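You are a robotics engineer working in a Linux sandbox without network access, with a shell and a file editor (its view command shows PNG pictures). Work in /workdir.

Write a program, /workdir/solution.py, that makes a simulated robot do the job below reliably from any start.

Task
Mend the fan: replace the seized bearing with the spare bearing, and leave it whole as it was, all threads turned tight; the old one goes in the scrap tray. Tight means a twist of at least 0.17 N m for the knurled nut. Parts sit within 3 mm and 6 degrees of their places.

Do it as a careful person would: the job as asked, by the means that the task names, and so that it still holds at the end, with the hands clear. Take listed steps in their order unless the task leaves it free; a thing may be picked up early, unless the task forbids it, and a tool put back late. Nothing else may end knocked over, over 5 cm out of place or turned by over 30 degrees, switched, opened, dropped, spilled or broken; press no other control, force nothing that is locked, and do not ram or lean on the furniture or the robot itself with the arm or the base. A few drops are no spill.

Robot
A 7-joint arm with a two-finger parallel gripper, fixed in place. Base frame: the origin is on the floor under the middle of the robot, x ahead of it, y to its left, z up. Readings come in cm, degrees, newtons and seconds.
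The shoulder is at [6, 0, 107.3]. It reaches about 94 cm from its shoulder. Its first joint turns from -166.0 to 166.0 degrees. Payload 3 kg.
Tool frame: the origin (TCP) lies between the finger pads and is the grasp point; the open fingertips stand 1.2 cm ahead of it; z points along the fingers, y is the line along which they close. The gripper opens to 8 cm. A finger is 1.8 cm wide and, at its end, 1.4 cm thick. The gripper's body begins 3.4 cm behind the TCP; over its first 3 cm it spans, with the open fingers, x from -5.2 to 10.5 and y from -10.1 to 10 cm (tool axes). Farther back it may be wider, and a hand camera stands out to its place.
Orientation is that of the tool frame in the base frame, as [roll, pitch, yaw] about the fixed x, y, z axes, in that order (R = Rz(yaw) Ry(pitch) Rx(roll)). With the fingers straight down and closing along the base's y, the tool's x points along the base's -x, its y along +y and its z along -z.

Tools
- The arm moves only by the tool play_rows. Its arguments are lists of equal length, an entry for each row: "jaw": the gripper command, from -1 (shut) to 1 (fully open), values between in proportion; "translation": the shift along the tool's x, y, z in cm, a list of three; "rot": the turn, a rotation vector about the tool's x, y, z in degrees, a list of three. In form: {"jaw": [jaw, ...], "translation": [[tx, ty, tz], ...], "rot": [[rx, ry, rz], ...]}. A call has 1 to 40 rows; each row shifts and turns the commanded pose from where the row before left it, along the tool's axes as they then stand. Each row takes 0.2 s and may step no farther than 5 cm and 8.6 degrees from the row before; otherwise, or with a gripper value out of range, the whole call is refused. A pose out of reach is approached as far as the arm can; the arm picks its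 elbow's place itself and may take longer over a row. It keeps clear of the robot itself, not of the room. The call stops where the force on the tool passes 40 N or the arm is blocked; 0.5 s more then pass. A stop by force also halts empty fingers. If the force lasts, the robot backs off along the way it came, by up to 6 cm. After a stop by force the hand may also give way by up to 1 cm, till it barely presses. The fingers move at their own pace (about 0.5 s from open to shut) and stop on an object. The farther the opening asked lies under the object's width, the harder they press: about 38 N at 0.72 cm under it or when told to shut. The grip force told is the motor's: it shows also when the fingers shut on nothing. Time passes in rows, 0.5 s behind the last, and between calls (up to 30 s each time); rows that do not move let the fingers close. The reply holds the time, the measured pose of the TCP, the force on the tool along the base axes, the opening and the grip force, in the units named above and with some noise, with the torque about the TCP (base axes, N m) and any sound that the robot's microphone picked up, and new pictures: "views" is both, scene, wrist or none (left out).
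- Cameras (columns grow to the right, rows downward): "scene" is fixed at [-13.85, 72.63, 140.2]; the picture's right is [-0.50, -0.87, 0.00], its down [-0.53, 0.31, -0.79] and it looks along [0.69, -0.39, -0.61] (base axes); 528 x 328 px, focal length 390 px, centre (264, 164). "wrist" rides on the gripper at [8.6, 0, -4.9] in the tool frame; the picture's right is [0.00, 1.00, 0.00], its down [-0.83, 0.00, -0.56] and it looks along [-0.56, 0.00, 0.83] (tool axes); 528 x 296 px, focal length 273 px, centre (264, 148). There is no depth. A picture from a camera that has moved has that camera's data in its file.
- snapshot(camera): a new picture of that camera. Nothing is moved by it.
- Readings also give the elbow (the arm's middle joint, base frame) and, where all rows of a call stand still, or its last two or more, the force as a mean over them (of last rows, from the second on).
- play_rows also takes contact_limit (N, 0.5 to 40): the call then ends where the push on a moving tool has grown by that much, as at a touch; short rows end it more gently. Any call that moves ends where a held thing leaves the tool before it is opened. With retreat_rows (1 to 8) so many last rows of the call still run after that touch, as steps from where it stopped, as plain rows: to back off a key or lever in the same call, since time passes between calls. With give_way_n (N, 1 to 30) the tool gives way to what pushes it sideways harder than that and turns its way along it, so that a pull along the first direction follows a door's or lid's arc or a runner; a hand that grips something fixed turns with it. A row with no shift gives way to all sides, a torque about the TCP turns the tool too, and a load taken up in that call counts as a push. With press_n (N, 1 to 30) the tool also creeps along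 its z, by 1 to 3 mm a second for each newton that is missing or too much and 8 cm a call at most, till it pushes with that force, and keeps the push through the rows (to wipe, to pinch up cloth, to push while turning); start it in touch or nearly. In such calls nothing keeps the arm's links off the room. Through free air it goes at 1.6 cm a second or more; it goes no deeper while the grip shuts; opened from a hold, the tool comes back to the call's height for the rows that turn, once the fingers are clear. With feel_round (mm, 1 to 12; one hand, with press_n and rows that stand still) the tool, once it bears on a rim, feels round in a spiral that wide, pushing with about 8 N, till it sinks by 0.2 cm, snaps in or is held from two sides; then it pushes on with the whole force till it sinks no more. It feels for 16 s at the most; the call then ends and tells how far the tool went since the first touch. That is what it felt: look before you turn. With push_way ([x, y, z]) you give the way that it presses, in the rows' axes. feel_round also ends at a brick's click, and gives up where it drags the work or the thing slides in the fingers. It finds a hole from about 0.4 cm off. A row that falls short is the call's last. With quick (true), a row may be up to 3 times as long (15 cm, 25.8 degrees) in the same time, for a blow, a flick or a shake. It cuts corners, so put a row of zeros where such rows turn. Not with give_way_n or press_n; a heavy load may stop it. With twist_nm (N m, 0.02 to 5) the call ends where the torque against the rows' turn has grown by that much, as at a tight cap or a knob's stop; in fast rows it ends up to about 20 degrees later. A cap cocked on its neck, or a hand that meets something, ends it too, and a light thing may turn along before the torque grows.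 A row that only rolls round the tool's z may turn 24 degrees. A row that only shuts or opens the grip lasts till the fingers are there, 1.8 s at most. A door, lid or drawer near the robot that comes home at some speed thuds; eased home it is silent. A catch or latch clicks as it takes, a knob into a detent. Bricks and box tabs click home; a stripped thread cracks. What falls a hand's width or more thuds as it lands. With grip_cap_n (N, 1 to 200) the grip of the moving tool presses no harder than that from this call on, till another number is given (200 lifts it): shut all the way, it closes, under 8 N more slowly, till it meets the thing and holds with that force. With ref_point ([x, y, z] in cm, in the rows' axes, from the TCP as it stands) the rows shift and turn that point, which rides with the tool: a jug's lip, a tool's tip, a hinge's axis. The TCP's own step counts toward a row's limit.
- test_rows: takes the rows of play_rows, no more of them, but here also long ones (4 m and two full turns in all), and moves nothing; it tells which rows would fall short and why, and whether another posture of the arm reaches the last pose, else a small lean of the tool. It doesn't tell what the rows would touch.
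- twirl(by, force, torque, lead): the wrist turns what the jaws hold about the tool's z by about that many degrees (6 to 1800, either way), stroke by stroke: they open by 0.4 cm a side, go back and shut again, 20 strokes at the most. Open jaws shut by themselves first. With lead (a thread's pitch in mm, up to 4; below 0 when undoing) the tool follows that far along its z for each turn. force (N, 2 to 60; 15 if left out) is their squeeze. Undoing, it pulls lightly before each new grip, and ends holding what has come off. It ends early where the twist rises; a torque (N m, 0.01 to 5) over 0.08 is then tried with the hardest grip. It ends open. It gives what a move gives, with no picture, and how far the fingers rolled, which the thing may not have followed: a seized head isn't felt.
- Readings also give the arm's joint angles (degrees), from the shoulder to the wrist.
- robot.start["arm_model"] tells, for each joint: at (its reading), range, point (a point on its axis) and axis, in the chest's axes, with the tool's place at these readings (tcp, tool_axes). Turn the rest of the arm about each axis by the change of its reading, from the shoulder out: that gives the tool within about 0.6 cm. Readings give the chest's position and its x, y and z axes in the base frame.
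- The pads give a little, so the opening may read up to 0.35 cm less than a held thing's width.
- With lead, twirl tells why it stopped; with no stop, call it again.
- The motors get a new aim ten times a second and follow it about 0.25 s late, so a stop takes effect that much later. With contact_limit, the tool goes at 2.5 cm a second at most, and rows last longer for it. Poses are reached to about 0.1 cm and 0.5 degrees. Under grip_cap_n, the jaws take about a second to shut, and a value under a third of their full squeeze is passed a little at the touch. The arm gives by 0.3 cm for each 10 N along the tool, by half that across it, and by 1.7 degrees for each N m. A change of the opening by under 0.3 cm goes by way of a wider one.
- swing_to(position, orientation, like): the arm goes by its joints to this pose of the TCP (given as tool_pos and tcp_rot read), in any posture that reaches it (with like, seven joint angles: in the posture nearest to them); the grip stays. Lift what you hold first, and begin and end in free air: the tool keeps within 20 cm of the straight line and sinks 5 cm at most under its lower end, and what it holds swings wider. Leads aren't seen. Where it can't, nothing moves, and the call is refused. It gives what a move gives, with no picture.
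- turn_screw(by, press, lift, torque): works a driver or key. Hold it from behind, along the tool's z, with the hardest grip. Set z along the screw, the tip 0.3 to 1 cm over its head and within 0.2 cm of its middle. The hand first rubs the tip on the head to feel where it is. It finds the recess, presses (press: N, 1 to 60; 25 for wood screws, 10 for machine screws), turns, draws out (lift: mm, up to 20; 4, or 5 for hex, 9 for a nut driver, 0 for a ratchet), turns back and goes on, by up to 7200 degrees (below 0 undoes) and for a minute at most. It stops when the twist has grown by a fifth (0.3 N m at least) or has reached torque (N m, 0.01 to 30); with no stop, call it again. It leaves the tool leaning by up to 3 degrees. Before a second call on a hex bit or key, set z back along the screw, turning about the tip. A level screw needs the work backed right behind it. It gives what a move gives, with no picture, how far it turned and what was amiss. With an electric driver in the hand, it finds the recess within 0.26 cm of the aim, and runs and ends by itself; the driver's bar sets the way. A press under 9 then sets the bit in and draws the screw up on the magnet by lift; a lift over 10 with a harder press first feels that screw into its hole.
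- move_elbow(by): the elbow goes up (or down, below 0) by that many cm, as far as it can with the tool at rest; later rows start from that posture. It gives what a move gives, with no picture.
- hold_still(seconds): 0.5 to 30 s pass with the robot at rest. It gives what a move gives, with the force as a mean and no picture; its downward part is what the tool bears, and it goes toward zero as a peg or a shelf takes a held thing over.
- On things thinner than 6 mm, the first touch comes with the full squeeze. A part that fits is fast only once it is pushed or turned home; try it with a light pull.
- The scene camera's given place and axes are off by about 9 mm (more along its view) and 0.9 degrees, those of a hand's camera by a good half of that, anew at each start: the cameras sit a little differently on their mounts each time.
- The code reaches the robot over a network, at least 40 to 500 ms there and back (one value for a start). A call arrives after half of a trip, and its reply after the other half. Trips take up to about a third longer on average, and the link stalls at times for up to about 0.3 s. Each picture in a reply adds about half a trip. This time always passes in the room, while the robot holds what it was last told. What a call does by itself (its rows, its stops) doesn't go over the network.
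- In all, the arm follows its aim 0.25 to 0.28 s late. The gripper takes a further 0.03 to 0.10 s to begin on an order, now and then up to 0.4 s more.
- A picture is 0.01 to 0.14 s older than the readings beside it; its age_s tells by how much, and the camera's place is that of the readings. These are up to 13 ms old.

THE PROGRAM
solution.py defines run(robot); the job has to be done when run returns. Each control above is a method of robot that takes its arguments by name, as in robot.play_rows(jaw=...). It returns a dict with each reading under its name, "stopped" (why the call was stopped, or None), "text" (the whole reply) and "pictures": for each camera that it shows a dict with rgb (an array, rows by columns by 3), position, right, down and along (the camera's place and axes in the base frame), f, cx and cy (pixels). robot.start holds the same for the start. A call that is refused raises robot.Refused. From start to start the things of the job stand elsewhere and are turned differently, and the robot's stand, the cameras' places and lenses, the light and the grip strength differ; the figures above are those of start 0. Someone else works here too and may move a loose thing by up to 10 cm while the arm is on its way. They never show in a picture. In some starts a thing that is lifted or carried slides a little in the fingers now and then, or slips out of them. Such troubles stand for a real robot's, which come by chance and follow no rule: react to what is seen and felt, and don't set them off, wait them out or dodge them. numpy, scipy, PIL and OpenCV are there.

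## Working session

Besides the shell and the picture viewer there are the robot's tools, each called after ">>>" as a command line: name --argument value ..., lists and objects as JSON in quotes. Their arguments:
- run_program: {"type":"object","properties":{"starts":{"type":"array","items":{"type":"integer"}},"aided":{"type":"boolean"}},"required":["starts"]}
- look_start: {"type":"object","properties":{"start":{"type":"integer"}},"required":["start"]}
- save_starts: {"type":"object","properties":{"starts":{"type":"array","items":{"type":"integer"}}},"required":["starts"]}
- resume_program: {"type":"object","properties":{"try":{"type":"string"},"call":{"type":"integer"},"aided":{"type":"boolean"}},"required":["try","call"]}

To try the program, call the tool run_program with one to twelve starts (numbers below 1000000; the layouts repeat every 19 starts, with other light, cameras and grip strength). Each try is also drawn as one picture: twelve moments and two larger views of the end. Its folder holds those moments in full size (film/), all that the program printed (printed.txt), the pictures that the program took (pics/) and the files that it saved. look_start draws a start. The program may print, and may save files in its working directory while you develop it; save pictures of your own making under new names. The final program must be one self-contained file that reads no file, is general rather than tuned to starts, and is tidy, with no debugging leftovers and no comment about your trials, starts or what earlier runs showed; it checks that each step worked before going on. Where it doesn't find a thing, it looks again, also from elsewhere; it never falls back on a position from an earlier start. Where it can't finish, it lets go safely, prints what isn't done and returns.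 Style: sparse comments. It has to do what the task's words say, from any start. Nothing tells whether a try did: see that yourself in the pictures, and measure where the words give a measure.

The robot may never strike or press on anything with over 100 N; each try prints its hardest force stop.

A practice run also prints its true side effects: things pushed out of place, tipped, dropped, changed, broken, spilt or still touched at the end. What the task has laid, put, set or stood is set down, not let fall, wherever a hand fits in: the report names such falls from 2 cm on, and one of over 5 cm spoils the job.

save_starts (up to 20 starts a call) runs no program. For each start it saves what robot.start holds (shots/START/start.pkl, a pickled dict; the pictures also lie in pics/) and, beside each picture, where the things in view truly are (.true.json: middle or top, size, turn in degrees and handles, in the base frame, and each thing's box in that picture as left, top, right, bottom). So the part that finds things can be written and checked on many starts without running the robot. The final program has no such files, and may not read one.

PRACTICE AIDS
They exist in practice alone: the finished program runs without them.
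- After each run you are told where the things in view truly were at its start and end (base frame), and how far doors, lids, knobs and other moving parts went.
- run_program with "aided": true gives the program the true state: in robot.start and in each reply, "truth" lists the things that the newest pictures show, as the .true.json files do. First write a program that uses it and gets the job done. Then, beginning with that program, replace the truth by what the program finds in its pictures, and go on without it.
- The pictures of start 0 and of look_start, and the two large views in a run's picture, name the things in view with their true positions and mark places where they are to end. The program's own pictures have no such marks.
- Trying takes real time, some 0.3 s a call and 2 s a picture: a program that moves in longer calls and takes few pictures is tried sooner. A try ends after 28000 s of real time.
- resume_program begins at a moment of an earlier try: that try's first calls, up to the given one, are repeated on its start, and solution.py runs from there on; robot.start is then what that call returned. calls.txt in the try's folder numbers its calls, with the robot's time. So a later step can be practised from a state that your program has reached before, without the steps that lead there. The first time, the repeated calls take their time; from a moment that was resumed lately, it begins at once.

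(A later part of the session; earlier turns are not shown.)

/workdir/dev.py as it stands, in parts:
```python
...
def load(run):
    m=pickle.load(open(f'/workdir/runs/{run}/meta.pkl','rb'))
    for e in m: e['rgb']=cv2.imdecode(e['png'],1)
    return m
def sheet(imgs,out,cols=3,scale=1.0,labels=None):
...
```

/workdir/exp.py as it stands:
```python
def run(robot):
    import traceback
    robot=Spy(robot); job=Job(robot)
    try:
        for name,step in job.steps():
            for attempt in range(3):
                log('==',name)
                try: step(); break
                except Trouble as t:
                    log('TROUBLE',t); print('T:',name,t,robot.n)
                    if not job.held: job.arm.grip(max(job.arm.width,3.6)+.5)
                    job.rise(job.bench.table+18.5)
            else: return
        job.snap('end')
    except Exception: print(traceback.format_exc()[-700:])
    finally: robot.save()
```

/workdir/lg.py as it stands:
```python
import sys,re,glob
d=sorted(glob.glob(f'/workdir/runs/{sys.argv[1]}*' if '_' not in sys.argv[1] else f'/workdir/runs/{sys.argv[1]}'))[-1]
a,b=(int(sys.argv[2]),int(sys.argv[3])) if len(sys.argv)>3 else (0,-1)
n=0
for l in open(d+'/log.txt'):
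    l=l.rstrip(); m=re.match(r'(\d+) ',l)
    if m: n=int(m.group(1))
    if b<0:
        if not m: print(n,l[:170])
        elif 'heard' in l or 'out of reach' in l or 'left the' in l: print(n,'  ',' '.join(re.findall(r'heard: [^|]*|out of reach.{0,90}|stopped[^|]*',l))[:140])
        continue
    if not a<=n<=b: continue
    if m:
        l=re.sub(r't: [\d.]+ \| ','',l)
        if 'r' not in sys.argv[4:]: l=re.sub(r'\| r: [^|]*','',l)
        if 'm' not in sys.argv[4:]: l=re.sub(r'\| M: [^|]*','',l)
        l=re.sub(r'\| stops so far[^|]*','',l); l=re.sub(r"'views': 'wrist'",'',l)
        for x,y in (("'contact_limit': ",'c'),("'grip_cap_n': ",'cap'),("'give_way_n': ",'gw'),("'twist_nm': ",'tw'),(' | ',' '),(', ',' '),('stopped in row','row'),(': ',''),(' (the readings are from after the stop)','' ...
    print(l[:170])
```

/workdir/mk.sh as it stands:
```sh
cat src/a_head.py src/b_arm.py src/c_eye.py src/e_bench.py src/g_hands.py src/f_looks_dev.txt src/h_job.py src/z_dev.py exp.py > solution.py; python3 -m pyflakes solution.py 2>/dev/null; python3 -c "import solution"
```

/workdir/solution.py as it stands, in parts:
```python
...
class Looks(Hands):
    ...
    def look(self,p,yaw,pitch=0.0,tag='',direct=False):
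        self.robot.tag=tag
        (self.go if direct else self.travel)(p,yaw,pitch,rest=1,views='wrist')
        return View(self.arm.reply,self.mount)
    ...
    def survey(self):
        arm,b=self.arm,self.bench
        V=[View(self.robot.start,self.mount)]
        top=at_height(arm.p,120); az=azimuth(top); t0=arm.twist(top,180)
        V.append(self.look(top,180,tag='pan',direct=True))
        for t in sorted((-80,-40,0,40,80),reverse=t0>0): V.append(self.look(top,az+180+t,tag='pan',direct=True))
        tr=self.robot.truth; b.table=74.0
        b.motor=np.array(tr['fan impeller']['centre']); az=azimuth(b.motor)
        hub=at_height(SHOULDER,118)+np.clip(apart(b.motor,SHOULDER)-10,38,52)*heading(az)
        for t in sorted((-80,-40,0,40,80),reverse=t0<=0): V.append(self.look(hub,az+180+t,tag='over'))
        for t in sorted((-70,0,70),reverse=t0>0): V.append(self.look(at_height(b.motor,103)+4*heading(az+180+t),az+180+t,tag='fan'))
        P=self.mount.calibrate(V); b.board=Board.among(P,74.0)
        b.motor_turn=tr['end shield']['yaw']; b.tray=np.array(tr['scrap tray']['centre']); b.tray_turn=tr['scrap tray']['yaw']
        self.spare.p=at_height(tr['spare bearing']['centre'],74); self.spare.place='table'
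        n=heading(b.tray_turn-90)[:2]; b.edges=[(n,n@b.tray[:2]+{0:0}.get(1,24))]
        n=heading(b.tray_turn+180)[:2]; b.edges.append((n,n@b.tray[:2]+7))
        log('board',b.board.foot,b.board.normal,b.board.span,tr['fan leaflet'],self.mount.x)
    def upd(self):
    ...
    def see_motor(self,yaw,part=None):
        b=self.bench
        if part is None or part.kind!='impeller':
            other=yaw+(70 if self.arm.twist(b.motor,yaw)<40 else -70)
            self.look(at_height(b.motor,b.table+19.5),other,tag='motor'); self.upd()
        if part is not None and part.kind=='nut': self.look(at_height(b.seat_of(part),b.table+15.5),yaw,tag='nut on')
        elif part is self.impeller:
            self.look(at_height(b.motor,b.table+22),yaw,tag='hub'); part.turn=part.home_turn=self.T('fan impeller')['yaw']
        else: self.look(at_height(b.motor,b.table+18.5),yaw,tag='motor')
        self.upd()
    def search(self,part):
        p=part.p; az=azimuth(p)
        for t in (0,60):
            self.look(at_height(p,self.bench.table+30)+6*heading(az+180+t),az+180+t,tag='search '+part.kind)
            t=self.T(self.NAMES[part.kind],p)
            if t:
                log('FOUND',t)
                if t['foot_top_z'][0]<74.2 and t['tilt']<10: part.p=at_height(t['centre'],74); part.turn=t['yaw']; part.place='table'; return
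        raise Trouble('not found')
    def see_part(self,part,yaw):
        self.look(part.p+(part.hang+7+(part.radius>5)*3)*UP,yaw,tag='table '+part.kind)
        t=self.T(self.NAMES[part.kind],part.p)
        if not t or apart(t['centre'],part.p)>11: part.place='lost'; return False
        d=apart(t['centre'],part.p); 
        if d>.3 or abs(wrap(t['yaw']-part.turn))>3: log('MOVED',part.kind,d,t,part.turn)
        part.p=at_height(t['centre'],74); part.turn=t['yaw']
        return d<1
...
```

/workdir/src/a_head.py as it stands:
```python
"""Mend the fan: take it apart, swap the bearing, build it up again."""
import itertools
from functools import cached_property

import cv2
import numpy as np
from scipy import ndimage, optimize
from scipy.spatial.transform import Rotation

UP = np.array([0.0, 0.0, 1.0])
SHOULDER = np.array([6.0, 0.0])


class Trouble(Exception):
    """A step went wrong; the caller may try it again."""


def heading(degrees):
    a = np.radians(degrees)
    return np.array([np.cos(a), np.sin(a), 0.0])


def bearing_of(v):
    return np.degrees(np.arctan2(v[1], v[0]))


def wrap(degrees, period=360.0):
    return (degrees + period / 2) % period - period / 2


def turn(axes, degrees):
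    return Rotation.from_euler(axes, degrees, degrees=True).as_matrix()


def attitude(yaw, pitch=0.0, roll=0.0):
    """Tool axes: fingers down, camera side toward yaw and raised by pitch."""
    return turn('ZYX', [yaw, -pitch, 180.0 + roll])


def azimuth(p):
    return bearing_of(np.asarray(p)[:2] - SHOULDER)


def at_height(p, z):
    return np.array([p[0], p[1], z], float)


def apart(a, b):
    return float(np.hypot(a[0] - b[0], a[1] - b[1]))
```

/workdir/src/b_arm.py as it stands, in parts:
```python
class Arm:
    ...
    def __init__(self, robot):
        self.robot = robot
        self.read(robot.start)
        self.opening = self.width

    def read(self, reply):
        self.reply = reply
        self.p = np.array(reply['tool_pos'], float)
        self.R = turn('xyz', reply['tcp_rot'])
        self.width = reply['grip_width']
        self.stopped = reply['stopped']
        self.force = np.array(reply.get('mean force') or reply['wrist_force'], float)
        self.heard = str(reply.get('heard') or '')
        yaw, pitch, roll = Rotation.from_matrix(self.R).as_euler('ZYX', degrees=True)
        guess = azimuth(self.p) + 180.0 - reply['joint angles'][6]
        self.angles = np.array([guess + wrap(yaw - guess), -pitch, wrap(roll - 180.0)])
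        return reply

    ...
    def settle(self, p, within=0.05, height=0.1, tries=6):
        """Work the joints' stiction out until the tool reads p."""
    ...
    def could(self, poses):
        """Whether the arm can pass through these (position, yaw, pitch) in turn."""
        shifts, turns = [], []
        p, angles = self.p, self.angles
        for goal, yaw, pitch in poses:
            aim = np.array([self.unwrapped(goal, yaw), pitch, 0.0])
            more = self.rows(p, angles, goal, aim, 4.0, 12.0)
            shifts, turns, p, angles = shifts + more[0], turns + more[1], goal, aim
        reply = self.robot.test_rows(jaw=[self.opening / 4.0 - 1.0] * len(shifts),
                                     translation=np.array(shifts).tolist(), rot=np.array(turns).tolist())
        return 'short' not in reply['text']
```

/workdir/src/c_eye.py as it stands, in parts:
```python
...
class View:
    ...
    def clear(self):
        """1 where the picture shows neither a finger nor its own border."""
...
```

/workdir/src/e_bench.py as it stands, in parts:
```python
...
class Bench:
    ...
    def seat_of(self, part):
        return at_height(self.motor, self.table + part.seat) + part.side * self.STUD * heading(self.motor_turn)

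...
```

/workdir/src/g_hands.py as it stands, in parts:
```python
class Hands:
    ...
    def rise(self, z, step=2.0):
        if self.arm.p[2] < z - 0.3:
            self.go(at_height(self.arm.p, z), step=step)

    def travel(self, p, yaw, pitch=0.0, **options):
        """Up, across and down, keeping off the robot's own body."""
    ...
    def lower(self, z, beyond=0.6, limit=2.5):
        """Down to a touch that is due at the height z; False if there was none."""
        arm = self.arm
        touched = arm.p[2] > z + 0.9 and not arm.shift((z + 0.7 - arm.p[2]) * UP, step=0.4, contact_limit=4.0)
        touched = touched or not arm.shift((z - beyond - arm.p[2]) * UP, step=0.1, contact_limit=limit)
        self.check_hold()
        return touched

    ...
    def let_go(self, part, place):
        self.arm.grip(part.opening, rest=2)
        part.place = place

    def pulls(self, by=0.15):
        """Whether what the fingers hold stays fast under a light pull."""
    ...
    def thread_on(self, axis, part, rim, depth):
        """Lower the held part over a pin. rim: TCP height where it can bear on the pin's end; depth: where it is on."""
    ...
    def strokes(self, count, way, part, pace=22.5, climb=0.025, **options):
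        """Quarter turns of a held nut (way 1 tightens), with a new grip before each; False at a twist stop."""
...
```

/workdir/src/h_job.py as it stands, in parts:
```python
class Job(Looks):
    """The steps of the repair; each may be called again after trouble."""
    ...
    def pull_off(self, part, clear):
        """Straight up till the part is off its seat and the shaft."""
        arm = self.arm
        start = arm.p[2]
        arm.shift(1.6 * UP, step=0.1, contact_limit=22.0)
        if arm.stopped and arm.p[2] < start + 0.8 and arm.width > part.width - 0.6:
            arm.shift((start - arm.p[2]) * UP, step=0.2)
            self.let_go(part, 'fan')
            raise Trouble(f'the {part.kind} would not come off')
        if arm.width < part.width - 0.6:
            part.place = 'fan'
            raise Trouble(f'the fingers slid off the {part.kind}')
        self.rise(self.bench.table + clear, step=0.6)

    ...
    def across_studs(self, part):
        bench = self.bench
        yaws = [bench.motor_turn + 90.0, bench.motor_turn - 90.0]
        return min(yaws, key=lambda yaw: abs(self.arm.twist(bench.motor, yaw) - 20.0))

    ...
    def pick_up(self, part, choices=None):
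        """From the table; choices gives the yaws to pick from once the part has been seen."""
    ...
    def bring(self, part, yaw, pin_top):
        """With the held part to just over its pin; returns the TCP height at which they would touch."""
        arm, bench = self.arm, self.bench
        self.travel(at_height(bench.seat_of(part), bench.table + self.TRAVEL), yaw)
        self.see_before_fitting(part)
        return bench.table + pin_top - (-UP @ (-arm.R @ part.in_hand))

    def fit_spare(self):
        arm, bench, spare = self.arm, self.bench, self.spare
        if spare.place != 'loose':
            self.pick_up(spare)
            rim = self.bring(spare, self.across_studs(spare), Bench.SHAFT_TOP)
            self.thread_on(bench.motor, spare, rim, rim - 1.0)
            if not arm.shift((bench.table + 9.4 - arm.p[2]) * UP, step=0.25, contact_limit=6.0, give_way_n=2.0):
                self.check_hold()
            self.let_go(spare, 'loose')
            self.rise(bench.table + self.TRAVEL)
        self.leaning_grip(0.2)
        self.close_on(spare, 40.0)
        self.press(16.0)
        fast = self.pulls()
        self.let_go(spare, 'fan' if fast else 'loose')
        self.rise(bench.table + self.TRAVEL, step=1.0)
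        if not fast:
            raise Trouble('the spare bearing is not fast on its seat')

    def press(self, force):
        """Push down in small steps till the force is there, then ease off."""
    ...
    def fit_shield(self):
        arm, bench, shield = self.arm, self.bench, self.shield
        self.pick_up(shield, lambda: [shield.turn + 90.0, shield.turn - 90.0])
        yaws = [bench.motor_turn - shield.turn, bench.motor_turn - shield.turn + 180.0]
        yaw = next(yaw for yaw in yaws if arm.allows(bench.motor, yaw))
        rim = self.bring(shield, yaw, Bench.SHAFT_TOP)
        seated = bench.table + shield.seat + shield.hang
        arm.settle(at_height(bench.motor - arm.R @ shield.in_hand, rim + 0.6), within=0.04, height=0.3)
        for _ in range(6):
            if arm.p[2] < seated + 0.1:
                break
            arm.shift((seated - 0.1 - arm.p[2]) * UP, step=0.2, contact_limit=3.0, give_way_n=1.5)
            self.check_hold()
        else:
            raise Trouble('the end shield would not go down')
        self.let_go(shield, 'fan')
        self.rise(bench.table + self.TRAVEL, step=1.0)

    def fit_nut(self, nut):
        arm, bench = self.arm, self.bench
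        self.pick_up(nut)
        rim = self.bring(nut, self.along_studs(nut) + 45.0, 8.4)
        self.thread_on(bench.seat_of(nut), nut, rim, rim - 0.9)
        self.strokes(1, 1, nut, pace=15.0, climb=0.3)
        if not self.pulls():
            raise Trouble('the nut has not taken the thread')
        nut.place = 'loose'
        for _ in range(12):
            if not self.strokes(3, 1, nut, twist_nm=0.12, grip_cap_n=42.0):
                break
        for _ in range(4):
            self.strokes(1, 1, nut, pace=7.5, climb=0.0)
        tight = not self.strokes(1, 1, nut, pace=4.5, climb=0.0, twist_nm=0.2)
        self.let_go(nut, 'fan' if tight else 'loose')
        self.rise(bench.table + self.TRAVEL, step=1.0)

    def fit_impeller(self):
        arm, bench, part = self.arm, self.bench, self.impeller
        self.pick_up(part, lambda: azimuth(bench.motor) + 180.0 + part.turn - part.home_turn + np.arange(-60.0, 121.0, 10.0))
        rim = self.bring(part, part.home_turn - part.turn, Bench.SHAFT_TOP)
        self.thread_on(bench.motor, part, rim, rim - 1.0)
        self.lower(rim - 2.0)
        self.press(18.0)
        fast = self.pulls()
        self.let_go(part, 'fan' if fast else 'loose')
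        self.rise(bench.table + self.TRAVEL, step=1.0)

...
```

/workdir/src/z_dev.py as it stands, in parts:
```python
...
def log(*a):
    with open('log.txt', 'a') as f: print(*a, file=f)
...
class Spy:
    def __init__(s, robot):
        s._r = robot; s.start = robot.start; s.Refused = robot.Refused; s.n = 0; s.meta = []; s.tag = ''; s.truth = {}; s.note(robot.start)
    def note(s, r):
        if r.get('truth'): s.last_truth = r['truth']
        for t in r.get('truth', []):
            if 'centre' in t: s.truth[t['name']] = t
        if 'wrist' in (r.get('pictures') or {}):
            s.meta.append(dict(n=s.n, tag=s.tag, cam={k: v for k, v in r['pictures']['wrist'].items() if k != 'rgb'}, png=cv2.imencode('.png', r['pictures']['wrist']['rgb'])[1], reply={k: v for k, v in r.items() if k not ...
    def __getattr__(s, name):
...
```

View /workdir/v/a.png

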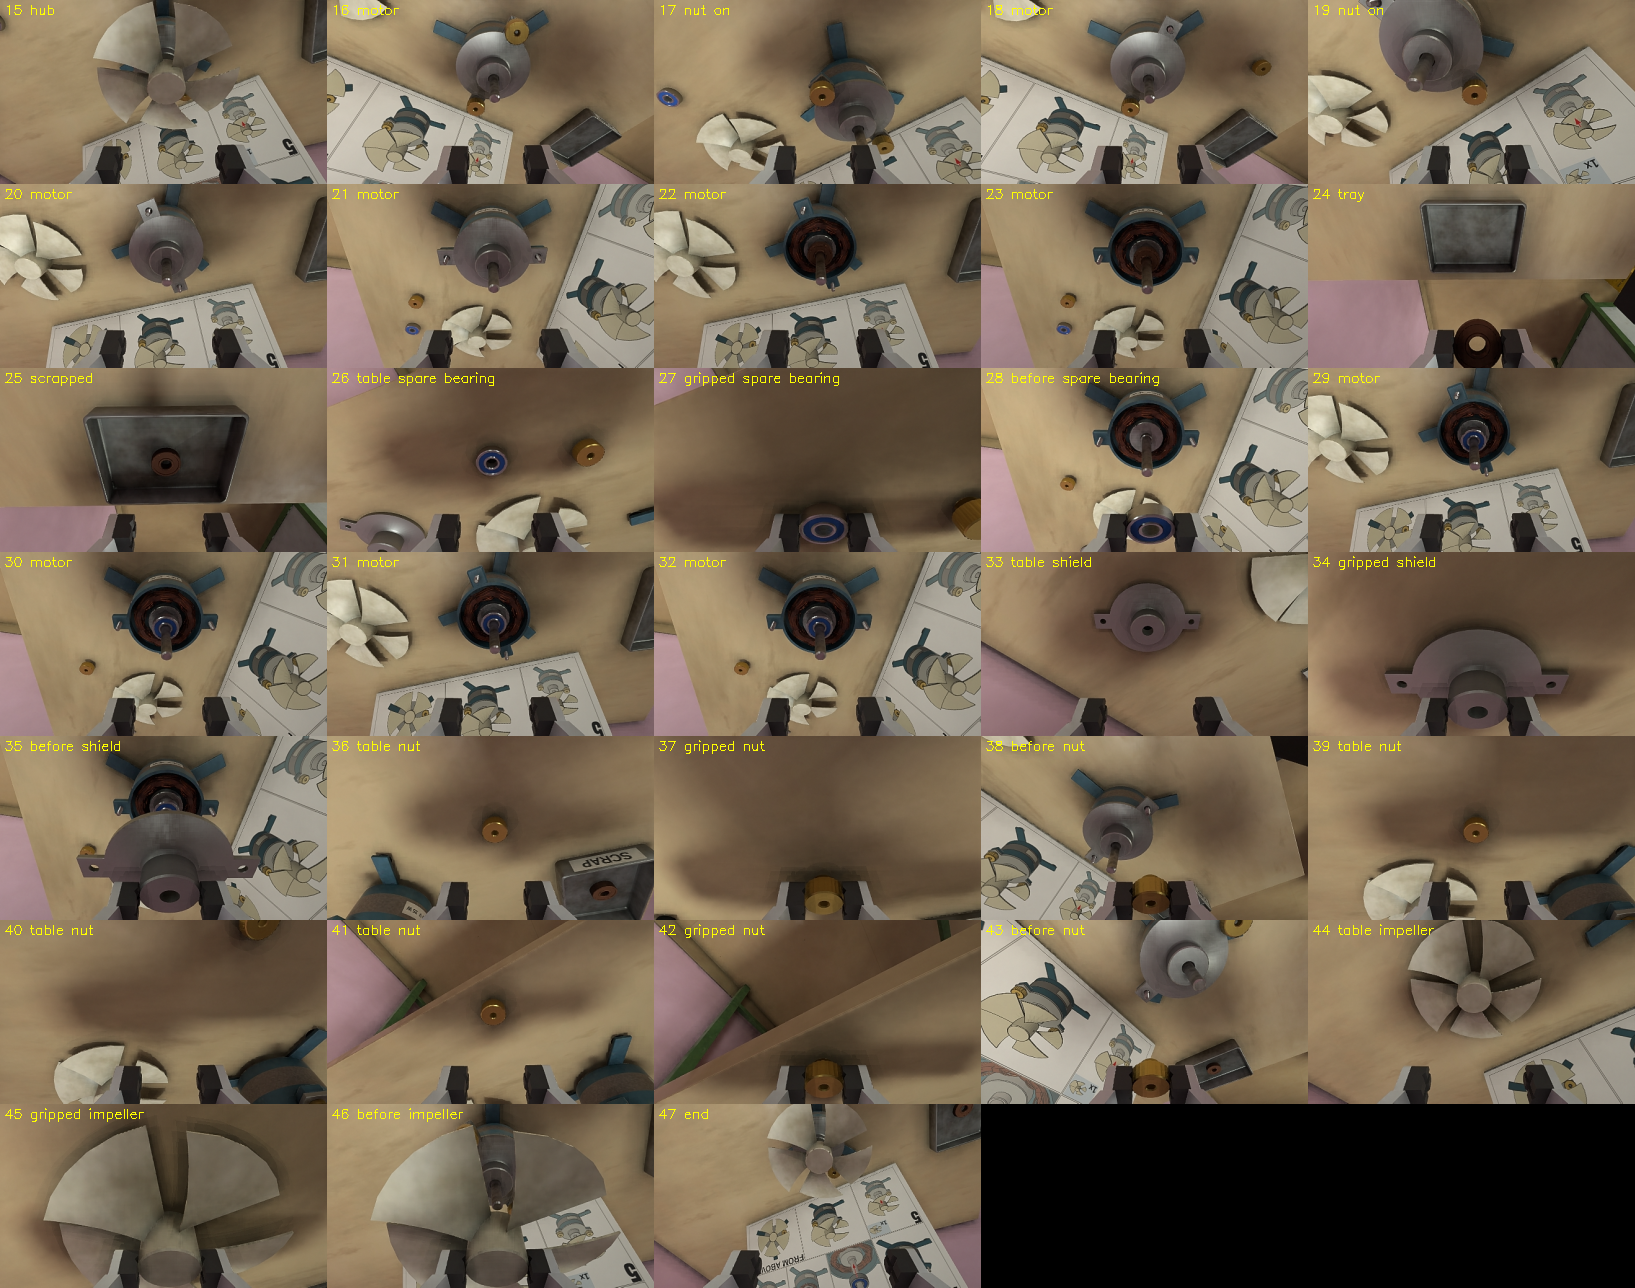

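```bash
cd /workdir && python3 - <<'E'
import re
def sub(f,a,b):
    s=open(f).read(); assert a in s,(f,a); open(f,'w').write(s.replace(a,b,1))
sub('src/b_arm.py',"        self.heard = str(reply.get('heard') or '')\n","        self.sounds += re.findall(r'[a-z]+', str(reply.get('heard') or ''))\n")
sub('src/b_arm.py',"        self.robot = robot\n","        self.robot = robot\n        self.sounds = []\n")
sub('src/a_head.py',"import itertools\n","import itertools\nimport re\n")
sub('src/b_arm.py',"return 'short' not in reply['text']","return 'every row is in reach' in reply['text']")
sub('src/h_job.py',"""        fast = self.pulls()
        self.let_go(spare, 'fan' if fast else 'loose')
        self.rise(bench.table + self.TRAVEL, step=1.0)
""","""        fast = 'snap' in arm.sounds
        self.let_go(spare, 'fan' if fast else 'loose')
        self.rise(bench.table + self.TRAVEL, step=1.0)
        self.see_motor(self.across_studs(spare))
""")
sub('src/h_job.py',"            self.pick_up(spare)\n","            self.pick_up(spare)\n            arm.sounds.clear()\n")
sub('src/h_job.py',"""        fast = self.pulls()
        self.let_go(part, 'fan' if fast else 'loose')
        self.rise(bench.table + self.TRAVEL, step=1.0)
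""","""        self.let_go(part, 'fan')
        self.rise(bench.table + self.TRAVEL, step=1.0)
        self.see_motor(self.across_studs(part))
""")
sub('src/h_job.py',"self.press(18.0)","self.press(13.0)")
sub('src/h_job.py',"self.press(16.0)","self.press(13.0)")
sub('src/h_job.py',"""        self.thread_on(bench.seat_of(nut), nut, rim, rim - 0.9)
        self.strokes(1, 1, nut, pace=15.0, climb=0.3)
        if not self.pulls():
            raise Trouble('the nut has not taken the thread')
        nut.place = 'loose'
        for _ in range(12):
            if not self.strokes(3, 1, nut, twist_nm=0.12, grip_cap_n=42.0):
                break
        for _ in range(4):
            self.strokes(1, 1, nut, pace=7.5, climb=0.0)
""","""        self.thread_on(bench.seat_of(nut), nut, rim, rim - 0.7)
        self.lower(rim - 1.0, beyond=0.3, limit=2.0)
        self.strokes(1, 1, nut, pace=15.0, climb=0.05, ref_point=[*nut.in_hand[:2].tolist(), 0.0])
        self.let_go(nut, 'loose')
        seated = bench.seat_of(nut) + nut.hang * UP
        arm.settle(seated + 0.55 * UP, within=0.04)
        for _ in range(12):
            if not self.strokes(3, 1, nut, climb=0.025 * (arm.p[2] > seated[2]), twist_nm=0.12, grip_cap_n=25.0):
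                break
        for _ in range(4):
            self.strokes(1, 1, nut, pace=7.5, climb=0.0, grip_cap_n=42.0)
""")
sub('src/h_job.py',"""        self.let_go(nut, 'fan' if tight else 'loose')
        self.rise(bench.table + self.TRAVEL, step=1.0)
""","""        log('TIGHT', tight, arm.reply['moment'])
        self.let_go(nut, 'fan')
        self.rise(bench.table + self.TRAVEL, step=1.0)
        self.see_motor(self.across_studs(nut))
""")
sub('src/h_job.py',"""        self.let_go(shield, 'fan')
        self.rise(bench.table + self.TRAVEL, step=1.0)
""","""        self.let_go(shield, 'fan')
        self.rise(bench.table + self.TRAVEL, step=1.0)
        self.see_motor(yaw)
""")
sub('src/h_job.py',"""        self.travel(at_height(bench.seat_of(part), bench.table + self.TRAVEL), yaw)
        self.see_before""","""        self.travel(at_height(bench.seat_of(part), bench.table + (16.0 if part.side else self.TRAVEL)), yaw)
        self.see_before""")
sub('src/f_looks_dev.txt',"if d>.3 or abs(wrap(t['yaw']-part.turn))>3: log('MOVED',part.kind,d,t,part.turn)","if d>.3 or (part.radius>5 and abs(wrap(t['yaw']-part.turn))>3): log('MOVED',part.kind,round(d,1),t['centre'],t['yaw'],t['tilt'],round(part.turn))")
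sub('src/f_looks_dev.txt',"log('board',b.board.foot,b.board.normal,b.board.span,tr['fan leaflet'],self.mount.x)","pickle.dump(self.mount.x,open('mount.pkl','wb'))")
sub('src/f_looks_dev.txt',"log('FOUND',t)","log('FOUND',t['centre'],t['tilt'])")
sub('src/f_looks_dev.txt',"self.look(at_height(b.motor,b.table+19.5),other","self.look(at_height(b.motor,b.table+19.5+2.5*(self.impeller.place=='fan')),other")
sub('src/f_looks_dev.txt',"self.look(at_height(b.motor,b.table+18.5),yaw,tag='motor')","self.look(at_height(b.motor,b.table+18.5+3.5*(self.impeller.place=='fan')),yaw,tag='motor')")
sub('src/z_dev.py',"s.meta.append(dict(n=s.n,","s.meta.append(dict(state=s.state(),n=s.n,")
sub('src/z_dev.py',"s._r = robot;","s.state = lambda: None; s._r = robot;")
sub('exp.py',"job=Job(robot)","job=Job(robot); robot.state=lambda:[(p.kind,p.place,p.side,None if p.p is None else p.p.copy(),p.turn,None if p.in_hand is None else p.in_hand.copy()) for p in job.bench.parts]")
E
sh mk.sh
```

```text
(no output)
```

>>> run_program --starts '[38,40,41,43,46,49,51,52,54,56]' --aided true

```text
start 38: the program ran to its end; ended at 1038 s after 436 calls; force stops 0; side effects: none; picture: runs/023_start38/film.png
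truly, at the start (base frame, cm): exhaust fan motor middle [55.0, 31.8, 80.3], turned 10.0 degrees; end shield middle [55.3, 30.0, 81.5], turned 10.0 degrees; spare bearing middle [46.1, 45.2, 74.4], turned 171.0 degrees; knurled nut middle [50.1, 29.1, 81.4], turned 10.0 degrees; knurled nut middle [60.5, 31.0, 81.4], turned 10.0 degrees; fan impeller middle [55.3, 30.0, 86.2], turned 10.0 degrees; tray top [32.5, 60.8, 74.4], turned -45.0 degrees
truly, at the end (base frame, cm): exhaust fan motor middle [55.2, 31.7, 80.3], turned 9.0 degrees; end shield middle [55.5, 29.9, 81.5], turned 9.0 degrees; knurled nut middle [50.2, 29.1, 81.4], turned -102.0 degrees; knurled nut middle [60.7, 30.7, 81.4], turned 33.0 degrees; fan impeller middle [55.4, 29.9, 86.2], turned 10.0 degrees; seized bearing middle [31.9, 61.5, 74.8], turned -149.0 degrees; tray top [32.5, 60.8, 74.4], turned -45.0 degrees; fan leaflet middle [65.2, 57.4, 87.3], turned -49.0 degrees
T: fit the impeller the fingers met something on the way down 392

start 40: the program ran to its end; ended at 445 s after 164 calls; force stops 0; side effects: xf shield is still touched; picture: runs/023_start40/film.png
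truly, at the start (base frame, cm): exhaust fan motor middle [36.4, 56.1, 80.3], turned 10.0 degrees; end shield middle [36.7, 54.3, 81.5], turned 10.0 degrees; spare bearing middle [33.9, 69.5, 74.4], turned 27.0 degrees; knurled nut middle [31.5, 53.4, 81.4], turned 10.0 degrees; fan impeller middle [36.7, 54.3, 86.2], turned 10.0 degrees; tray top [10.0, 66.0, 74.4], turned 0.0 degrees
truly, at the end (base frame, cm): exhaust fan motor middle [36.4, 56.1, 80.3], turned 10.0 degrees; end shield middle [36.8, 54.1, 90.7], turned 10.0 degrees; spare bearing middle [33.9, 69.5, 74.4], turned 27.0 degrees; knurled nut middle [23.9, 63.8, 74.8], turned -162.0 degrees; knurled nut middle [19.2, 50.2, 74.8], turned 34.0 degrees; fan impeller middle [58.1, 58.0, 75.6], turned 8.0 degrees; seized bearing middle [36.7, 54.3, 81.1], turned 10.0 degrees; tray top [10.0, 66.0, 74.4], turned 0.0 degrees; fan leaflet middle [32.7, 84.9, 87.3], turned -2.0 degrees; scrap tray middle [10.0, 66.0, 75.2], turned 0.0 degrees
T: take off the end shield found no place to set the shield down 164
T: take off the end shield found no place to set the shield down 164
T: take off the end shield found no place to set the shield down 164

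start 41: the program ran to its end; ended at 664 s after 293 calls; force stops 0; side effects: none; picture: runs/023_start41/film.png
truly, at the start (base frame, cm): exhaust fan motor middle [42.0, 50.8, 80.3], turned -115.0 degrees; end shield middle [40.3, 51.5, 81.5], turned -115.0 degrees; spare bearing middle [63.7, 27.7, 74.4], turned 96.0 degrees; knurled nut middle [38.1, 46.7, 81.4], turned -115.0 degrees; fan impeller middle [40.3, 51.5, 86.2], turned -115.0 degrees; tray top [32.5, 74.9, 74.4], turned -45.0 degrees
truly, at the end (base frame, cm): exhaust fan motor middle [42.0, 50.7, 80.3], turned -115.0 degrees; end shield middle [40.4, 51.5, 81.5], turned -115.0 degrees; knurled nut middle [43.7, 33.7, 74.8], turned -108.0 degrees; knurled nut middle [22.4, 63.3, 74.8], turned 93.0 degrees; fan impeller middle [60.4, 41.6, 75.6], turned -124.0 degrees; seized bearing middle [32.0, 75.3, 74.8], turned -135.0 degrees; tray top [32.5, 74.9, 74.4], turned -45.0 degrees; scrap tray middle [32.5, 74.9, 75.2], turned -45.0 degrees
T: screw on the first nut the nut slipped out of the fingers 284
T: screw on the first nut not found 288
T: screw on the first nut not found 292

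start 43: the program ran to its end; ended at 1086 s after 437 calls; force stops 1, the hardest at 40 N; side effects: none; picture: runs/023_start43/film.png
truly, at the start (base frame, cm): exhaust fan motor middle [30.2, 38.7, 80.3], turned 19.0 degrees; end shield middle [30.8, 36.9, 81.5], turned 19.0 degrees; spare bearing middle [16.8, 52.1, 74.4], turned 19.0 degrees; knurled nut middle [25.8, 35.2, 81.4], turned 19.0 degrees; fan impeller middle [30.8, 36.9, 86.2], turned 19.0 degrees; tray top [0.0, 51.0, 74.4], turned 0.0 degrees
truly, at the end (base frame, cm): exhaust fan motor middle [30.3, 38.7, 80.3], turned 19.0 degrees; end shield middle [30.9, 37.0, 81.5], turned 18.0 degrees; knurled nut middle [25.8, 35.3, 81.4], turned 6.0 degrees; knurled nut middle [35.9, 38.6, 81.4], turned -57.0 degrees; fan impeller middle [30.8, 36.9, 86.2], turned 19.0 degrees; seized bearing middle [-0.9, 50.7, 74.8], turned 90.0 degrees; tray top [0.0, 51.0, 74.4], turned 0.0 degrees; fan leaflet middle [42.2, 69.8, 87.3], turned 7.0 degrees; scrap tray middle [0.0, 51.0, 75.2], turned 0.0 degrees
T: screw on the first nut the fingers closed to 0.0 cm, not on the nut 292

start 46: the program ran to its end; ended at 1176 s after 402 calls; force stops 0; side effects: none; picture: runs/023_start46/film.png
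truly, at the start (base frame, cm): exhaust fan motor middle [25.9, 48.9, 80.3], turned -9.0 degrees; end shield middle [25.6, 47.1, 81.5], turned -9.0 degrees; spare bearing middle [29.3, 61.0, 74.4], turned -13.0 degrees; knurled nut middle [20.4, 47.9, 81.4], turned -9.0 degrees; knurled nut middle [30.9, 46.3, 81.4], turned -9.0 degrees; fan impeller middle [25.6, 47.1, 86.2], turned -9.0 degrees; tray top [5.0, 56.0, 74.4], turned 0.0 degrees; scrap tray middle [5.0, 56.0, 75.2], turned 0.0 degrees
truly, at the end (base frame, cm): exhaust fan motor middle [26.1, 48.8, 80.3], turned -9.0 degrees; end shield middle [25.8, 47.1, 81.5], turned -10.0 degrees; knurled nut middle [20.5, 47.9, 81.4], turned -115.0 degrees; knurled nut middle [31.0, 46.2, 81.4], turned 39.0 degrees; fan impeller middle [25.8, 47.1, 86.2], turned -9.0 degrees; seized bearing middle [4.1, 55.9, 74.8], turned 90.0 degrees; tray top [5.0, 56.0, 74.4], turned 0.0 degrees; fan leaflet middle [35.9, 75.4, 87.3], turned 0.0 degrees; scrap tray middle [5.0, 56.0, 75.2], turned 0.0 degrees

start 49: the program ran to its end; ended at 1011 s after 396 calls; force stops 1, the hardest at 40 N; side effects: none; picture: runs/023_start49/film.png
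truly, at the start (base frame, cm): exhaust fan motor middle [53.2, -31.4, 80.3], turned -94.0 degrees; end shield middle [51.4, -31.2, 81.5], turned -94.0 degrees; spare bearing middle [34.8, -27.2, 74.4], turned 13.0 degrees; knurled nut middle [51.8, -26.0, 81.4], turned -94.0 degrees; knurled nut middle [51.0, -36.5, 81.4], turned -94.0 degrees; fan impeller middle [51.4, -31.2, 86.2], turned -94.0 degrees; tray top [51.0, 5.0, 74.4], turned -90.0 degrees
truly, at the end (base frame, cm): exhaust fan motor middle [53.1, -31.4, 80.3], turned -94.0 degrees; end shield middle [51.2, -31.3, 81.5], turned -95.0 degrees; knurled nut middle [51.7, -26.0, 81.4], turned -130.0 degrees; knurled nut middle [50.9, -36.6, 81.4], turned -148.0 degrees; fan impeller middle [48.9, -53.3, 75.6], turned -101.0 degrees; fan leaflet middle [74.1, -30.4, 87.3], turned -90.0 degrees
T: fit the impeller the arm did not get there (out of reach) 389
T: fit the impeller the arm did not get there (out of reach) 392
T: fit the impeller the arm did not get there (out of reach) 395

start 51: the program ran to its end; ended at 1179 s after 431 calls; force stops 0; side effects: none; picture: runs/023_start51/film.png
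truly, at the start (base frame, cm): exhaust fan motor middle [51.8, 31.5, 80.3], turned -6.0 degrees; end shield middle [51.6, 29.7, 81.5], turned -6.0 degrees; spare bearing middle [70.3, 13.5, 74.4], turned 157.0 degrees; knurled nut middle [46.3, 30.2, 81.4], turned -6.0 degrees; knurled nut middle [56.9, 29.2, 81.4], turned -6.0 degrees; fan impeller middle [51.6, 29.7, 86.2], turned -6.0 degrees; tray top [39.6, 60.8, 74.4], turned -45.0 degrees; scrap tray middle [39.6, 60.8, 75.2], turned -45.0 degrees
truly, at the end (base frame, cm): exhaust fan motor middle [51.8, 31.3, 80.3], turned -5.0 degrees; end shield middle [51.6, 29.5, 81.5], turned -6.0 degrees; knurled nut middle [46.3, 30.0, 81.4], turned -69.0 degrees; knurled nut middle [56.9, 29.0, 81.4], turned 30.0 degrees; fan impeller middle [51.6, 29.5, 86.2], turned -6.0 degrees; seized bearing middle [38.9, 61.4, 74.8], turned 30.0 degrees; tray top [39.6, 60.8, 74.4], turned -45.0 degrees; fan leaflet middle [71.5, 56.8, 87.3], turned -48.0 degrees; scrap tray middle [39.6, 60.8, 75.2], turned -45.0 degrees

start 52: the program ran to its end; ended at 410 s after 148 calls; force stops 0; side effects: none; picture: runs/023_start52/film.png
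truly, at the start (base frame, cm): exhaust fan motor middle [38.7, 71.5, 80.3], turned -30.0 degrees; end shield middle [37.8, 69.9, 81.5], turned -30.0 degrees; spare bearing middle [60.2, 54.5, 74.4], turned -162.0 degrees; knurled nut middle [33.2, 72.5, 81.4], turned -30.0 degrees; fan impeller middle [37.8, 69.9, 86.2], turned -30.0 degrees; tray top [10.0, 76.0, 74.4], turned 0.0 degrees
truly, at the end (base frame, cm): exhaust fan motor middle [38.7, 71.4, 80.3], turned -30.0 degrees; end shield middle [37.8, 69.8, 81.5], turned -30.0 degrees; spare bearing middle [60.2, 54.5, 74.4], turned -162.0 degrees; knurled nut middle [46.7, 55.2, 75.0], turned -74.0 degrees; knurled nut middle [53.2, 61.6, 74.8], turned -91.0 degrees; fan impeller middle [20.3, 61.4, 75.6], turned -8.0 degrees; tray top [10.0, 76.0, 74.4], turned 0.0 degrees
T: take off the second nut the nut slipped out of the fingers 140
T: take off the second nut not found 144
T: take off the second nut not found 147

start 54: the program ran to its end; ended at 722 s after 311 calls; force stops 0; side effects: xf shield is still touched; picture: runs/023_start54/film.png
truly, at the start (base frame, cm): exhaust fan motor middle [16.3, 51.7, 80.3], turned -10.0 degrees; end shield middle [16.0, 49.9, 81.5], turned -10.0 degrees; spare bearing middle [56.3, 52.8, 74.4], turned -167.0 degrees; fan impeller middle [16.0, 49.9, 86.2], turned -10.0 degrees; tray top [0.0, 61.0, 74.4], turned 0.0 degrees
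truly, at the end (base frame, cm): exhaust fan motor middle [16.3, 51.7, 80.3], turned -10.0 degrees; end shield middle [16.0, 49.9, 90.2], turned -14.0 degrees; spare bearing middle [16.0, 49.9, 81.1], turned 167.0 degrees; knurled nut middle [6.0, 75.9, 74.8], turned -117.0 degrees; fan impeller middle [37.4, 53.4, 75.6], turned -19.0 degrees; seized bearing middle [-0.8, 61.0, 74.8], turned 90.0 degrees; tray top [0.0, 61.0, 74.4], turned 0.0 degrees; scrap tray middle [0.0, 61.0, 75.2], turned 0.0 degrees; fan leaflet middle [44.7, 79.0, 87.3], turned 5.0 degrees
T: take off the end shield the fingers slid off the shield 160
T: fit the end shield the end shield would not go down 285
T: fit the end shield the end shield would not go down 299
T: fit the end shield the end shield would not go down 310

start 56: the program ran to its end; ended at 1075 s after 445 calls; force stops 0; side effects: none; picture: runs/023_start56/film.png
truly, at the start (base frame, cm): exhaust fan motor middle [39.5, -20.1, 80.3], turned -122.0 degrees; end shield middle [37.9, -19.1, 81.5], turned -122.0 degrees; spare bearing middle [36.7, -34.3, 74.4], turned 63.0 degrees; knurled nut middle [40.8, -14.6, 81.4], turned -122.0 degrees; knurled nut middle [35.1, -23.6, 81.4], turned -122.0 degrees; fan impeller middle [37.9, -19.1, 86.2], turned -122.0 degrees; tray top [51.0, 5.0, 74.4], turned -90.0 degrees
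truly, at the end (base frame, cm): exhaust fan motor middle [39.4, -20.1, 80.3], turned -121.0 degrees; end shield middle [37.8, -19.2, 81.5], turned -120.0 degrees; knurled nut middle [40.6, -14.6, 81.4], turned 105.0 degrees; knurled nut middle [35.2, -23.7, 81.4], turned -109.0 degrees; fan impeller middle [37.9, -19.2, 86.2], turned -122.0 degrees; seized bearing middle [51.0, 5.9, 74.8], turned 0.0 degrees; tray top [51.0, 5.0, 74.4], turned -90.0 degrees; fan leaflet middle [68.8, -25.7, 87.3], turned -105.0 degrees; scrap tray middle [51.0, 5.0, 75.2], turned -90.0 degrees
T: fit the spare bearing the spare bearing slipped out of the fingers 207
T: screw on the second nut the fingers closed to 0.0 cm, not on the nut 351
```

```bash
cd /workdir; for s in 38 41 43 46 49 51 52 54 56; do echo "--- $s"; python3 lg.py 023_start$s | grep -v "==\|heard: pop\|heard: snap\|TIGHT True" | cut -c1-130 | uniq -f1 | head -16; done; grep -h TIGHT runs/023*/log.txt | tr '\n' ' '
```

```text
--- 38
210 INHAND spare bearing [-0.03  0.02  0.06] 0
270 INHAND shield [ 0.06 -0.   -0.01] 0
302 INHAND nut [ 0.02 -0.02  0.  ] 0
352 INHAND nut [ 0.01 -0.02  0.01] 0
392 TROUBLE the fingers met something on the way down
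396 MOVED impeller 6.5 [74.2, 9.9, 75.6] 2.0 0 2
409 INHAND impeller [0.02 0.02 0.13] 0
--- 41
202 INHAND spare bearing [-0.01  0.05  0.06] 0
261 INHAND shield [-0.02 -0.05  0.04] 0
284    heard: thud  stopped in row 7: the held thing left the tool; the commanded pose is now the measured one
284 TROUBLE the nut slipped out of the fingers
287 FOUND [22.4, 63.3, 74.8] 180
288 TROUBLE not found
291 FOUND [22.4, 63.3, 74.8] 180
292 TROUBLE not found
--- 43
211 INHAND spare bearing [-0.06  0.   -0.  ] 0
269 INHAND shield [-0.06 -0.02  0.04] 0
292 TROUBLE the fingers closed to 0.0 cm, not on the nut
296 MOVED nut 5.6 [12.1, 35.1, 74.8] 52.0 0 51
314 INHAND nut [-0.02 -0.02  0.01] 0
365 INHAND nut [ 0.03 -0.03  0.04] 0
391 TIGHT False [0.02, -0.03, 0.2]
410 INHAND impeller [0.05 0.01 0.07] 0
--- 46
200 INHAND spare bearing [-0.03  0.01  0.03] 0
247 INHAND shield [0.02 0.04 0.03] 0
275 INHAND nut [-0.01 -0.06 -0.  ] 1
324 INHAND nut [-0.01  0.08  0.38] 1
371 INHAND impeller [-0.01 -0.01  0.15] 1
--- 49
218 INHAND spare bearing [ 0.   -0.01 -0.  ] 0
277 INHAND shield [0.05 0.   0.05] 1
304 INHAND nut [0.02 0.01 0.01] 0
351 INHAND nut [-0.05 -0.05  0.03] 0
389    out of reach, approached as far as the arm can: row 6 (row 6: joint 1 at its end (1 is at the shoulder
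389 TROUBLE the arm did not get there (out of reach)
392    out of reach, approached as far as the arm can: row 1 (row 1: joint 1 at its end (1 is at the shoulder
392 TROUBLE the arm did not get there (out of reach)
395    out of reach, approached as far as the arm can: row 1 (row 1: joint 1 at its end (1 is at the shoulder
395 TROUBLE the arm did not get there (out of reach)
--- 51
199 INHAND spare bearing [-0.   -0.03 -0.04] 0
286 INHAND shield [-0.05  0.    0.04] 0
309 INHAND nut [-0.02  0.01  0.03] 0
337 TIGHT False [0.04, -0.05, 0.22]
360 INHAND nut [-0.   -0.05  0.04] 0
405 INHAND impeller [ 0.08 -0.05  0.05] 0
--- 52
140    heard: thud  stopped in row 8: the held thing left the tool; the commanded pose is now the measured one
140 TROUBLE the nut slipped out of the fingers
143 FOUND [46.7, 55.2, 75.0] 50
144 TROUBLE not found
146 FOUND [46.7, 55.2, 75.0] 50
147 TROUBLE not found
--- 54
160    stopped in row 16: the held thing left the tool; the commanded pose is now the measured one
160 TROUBLE the fingers slid off the shield
227 INHAND spare bearing [0.07 0.02 0.01] 0
277 INHAND shield [-0.03 -0.02  0.1 ] 0
285 TROUBLE the end shield would not go down
288 INHAND shield [ 0.03 -0.01 -0.04] 0
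299 TROUBLE the end shield would not go down
302 INHAND shield [ 0.01 -0.    0.28] 0
310 TROUBLE the end shield would not go down
--- 56
207    stopped in row 5: the held thing left the tool; the commanded pose is now the measured one
207 TROUBLE the spare bearing slipped out of the fingers
211 FOUND [36.6, -34.5, 74.4] 0
228 INHAND spare bearing [-0.01  0.01  0.03] 0
283 INHAND shield [-0.07  0.03  0.05] 1
308 INHAND nut [-0.03 -0.02 -0.03] 0
351 TROUBLE the fingers closed to 0.0 cm, not on the nut
355 MOVED nut 7.4 [38.6, -32.9, 74.8] -129.0 0 -121
373 INHAND nut [0.01 0.07 0.07] 0
417 INHAND impeller [0.05 0.03 0.11] 0
TIGHT True [0.05, -0.1, -0.15] TIGHT True [0.01, -0.01, -0.11] TIGHT True [-0.12, 0.03, -0.05] TIGHT False [0.02, -0.03, 0.2] TIGHT True [0.29, 0.1, -0.13] TIGHT True [-0.24, -0.15, -0.05] TIGHT True [0.03, -0.04, -0.08] TIGHT True [0.01, 0.06, -0.15] TIGHT False [0.04, -0.05, 0.22] TIGHT True [-0.02, 0.01, -0.1] TIGHT True [-0.01, -0.18, -0.06] TIGHT True [0.08, 0.01, -0.1] 
```

```bash
cd /workdir && python3 lg.py 023_start41 282 284 | cut -c1-120; echo; python3 lg.py 023_start52 137 140| cut -c1-120; echo; python3 lg.py 023_start54 159 160| cut -c1-120; python3 lg.py 023_start54 278 285 m| cut -c1-130; echo; python3 lg.py 023_start56 206 207| cut -c1-120; echo; grep -h -m1 "passed its limit" runs/023_start43/log.txt runs/023_start49/log.txt | cut -c1-200; python3 -c "
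from dev import *
ims=[];L=[]
for r,tags in (('023_start41',('search nut',)),('023_start52',('search nut',)),('023_start54',('before shield','gripped shield')),('023_start46',('before nut','gripped nut'))):
    m=load(r)
    e=[x for x in m if x['tag'] in tags]
    if r[-2:]=='46': e=e[2:]
    for x in e[:2]: ims.append(x['rgb']); L.append(r[-2:]+' '+x['tag'])
sheet(ims,'v/a.png',4,0.75,L)"
```

```text
282 1 {} p[24.2 59.54 75.75] F[-0.07 0.19 0.26] w2.18 g28.7 #39
283 5  p[24.15 59.41 78.8] f[1.6 -0.4 0.1] w2.18 g29.3
284 7  p[24.14 59.5 92.54] f[0.6 0.2 -0.2] w0.0 g27.5 heardthud row 7the held thing left the tool; the commanded pose is
TROUBLE the nut slipped out of the fingers

137 10  p[33.21 72.4 90.45] f[-0.5 0.0 -0.5] w2.17 g22.4
138 2  p[33.22 72.52 92.57] f[0.2 0.1 -1.2] w2.17 g21.9
139 15  p[45.86 55.3 92.49] f[-0.3 1.0 -0.5] w2.17 g22.8
140 9  p[45.88 55.17 84.3] f[0.8 -0.6 -1.6] w0.0 g0.1 heardthud row 8the held thing left the tool; the commanded pose is
TROUBLE the nut slipped out of the fingers

159 3 {cap30.0} p[15.91 49.88 83.26] F[0.26 -0.09 0.24] w3.74 g28.3
160 16 {c22.0} p[15.98 49.93 84.95] f[1.3 0.3 0.4] w1.0 g24.0 row 16the held thing left the tool; the commanded pose is 
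TROUBLE the fingers slid off the shield
278 2  p[16.01 49.93 90.9] f[0.4 0.3 -0.6] M[0.01 -0.01 -0.03] w3.73 g27.5
279 1  p[16.03 49.93 90.64] f[-0.2 -0.7 -0.1] M[-0.03 0.01 0.02] w3.73 g28.0
280 37 {c3.0 gw1.5} p[16.04 49.89 83.47] f[-0.9 0.5 -0.9] M[-0.02 -0.08 -0.03] w3.73 g27.6 row 37TOUCH
281 2 {c3.0 gw1.5} p[16.04 49.89 83.47] f[0.5 0.4 0.6] M[-0.02 -0.09 0.03] w3.73 g27.6 row 2TOUCH
282 2 {c3.0 gw1.5} p[16.04 49.9 83.47] f[-0.7 0.9 0.0] M[-0.02 -0.06 0.01] w3.73 g27.2 row 2TOUCH
283 2 {c3.0 gw1.5} p[16.04 49.89 83.47] f[-0.7 -0.4 -0.8] M[0.0 -0.06 0.03] w3.73 g27.8 row 2TOUCH
284 2 {c3.0 gw1.5} p[16.04 49.89 83.46] f[0.7 -0.1 -1.2] M[0.0 0.04 -0.01] w3.73 g27.5 row 2TOUCH
285 2 {c3.0 gw1.5} p[16.03 49.9 83.46] f[-0.7 0.7 0.6] M[0.01 -0.05 -0.03] w3.73 g27.0 row 2TOUCH
TROUBLE the end shield would not go down

206 1 {} p[36.68 -34.31 75.31] F[-0.36 -0.22 0.08] w2.88 g26.7 #27
207 5  p[36.57 -34.34 78.36] f[0.7 -0.1 -0.4] w0.0 g24.0 row 5the held thing left the tool; the commanded pose is now th
TROUBLE the spare bearing slipped out of the fingers

390 19 {'grip_cap_n': 42.0} t: 1001.9 | p: [25.89, 35.38, 82.11] | r: [-179.9, 0.0, 176.2] | f: [0.0, -0.3, 0.2] | M: [0.01, -0.02, 0.01] | w: 3.48 | g: 0.0 | stops so far: 1, the hardest at 40 N | st
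205 9 {'contact_limit': 3.5} t: 506.0 | p: [34.66, -27.15, 75.28] | r: [-180.0, -0.1, 116.6] | f: [-0.2, -0.1, 1.0] | M: [-0.01, 0.0, 0.0] | w: 4.6 | g: 0.0 | stops so far: 1, the hardest at 40 N | st
```

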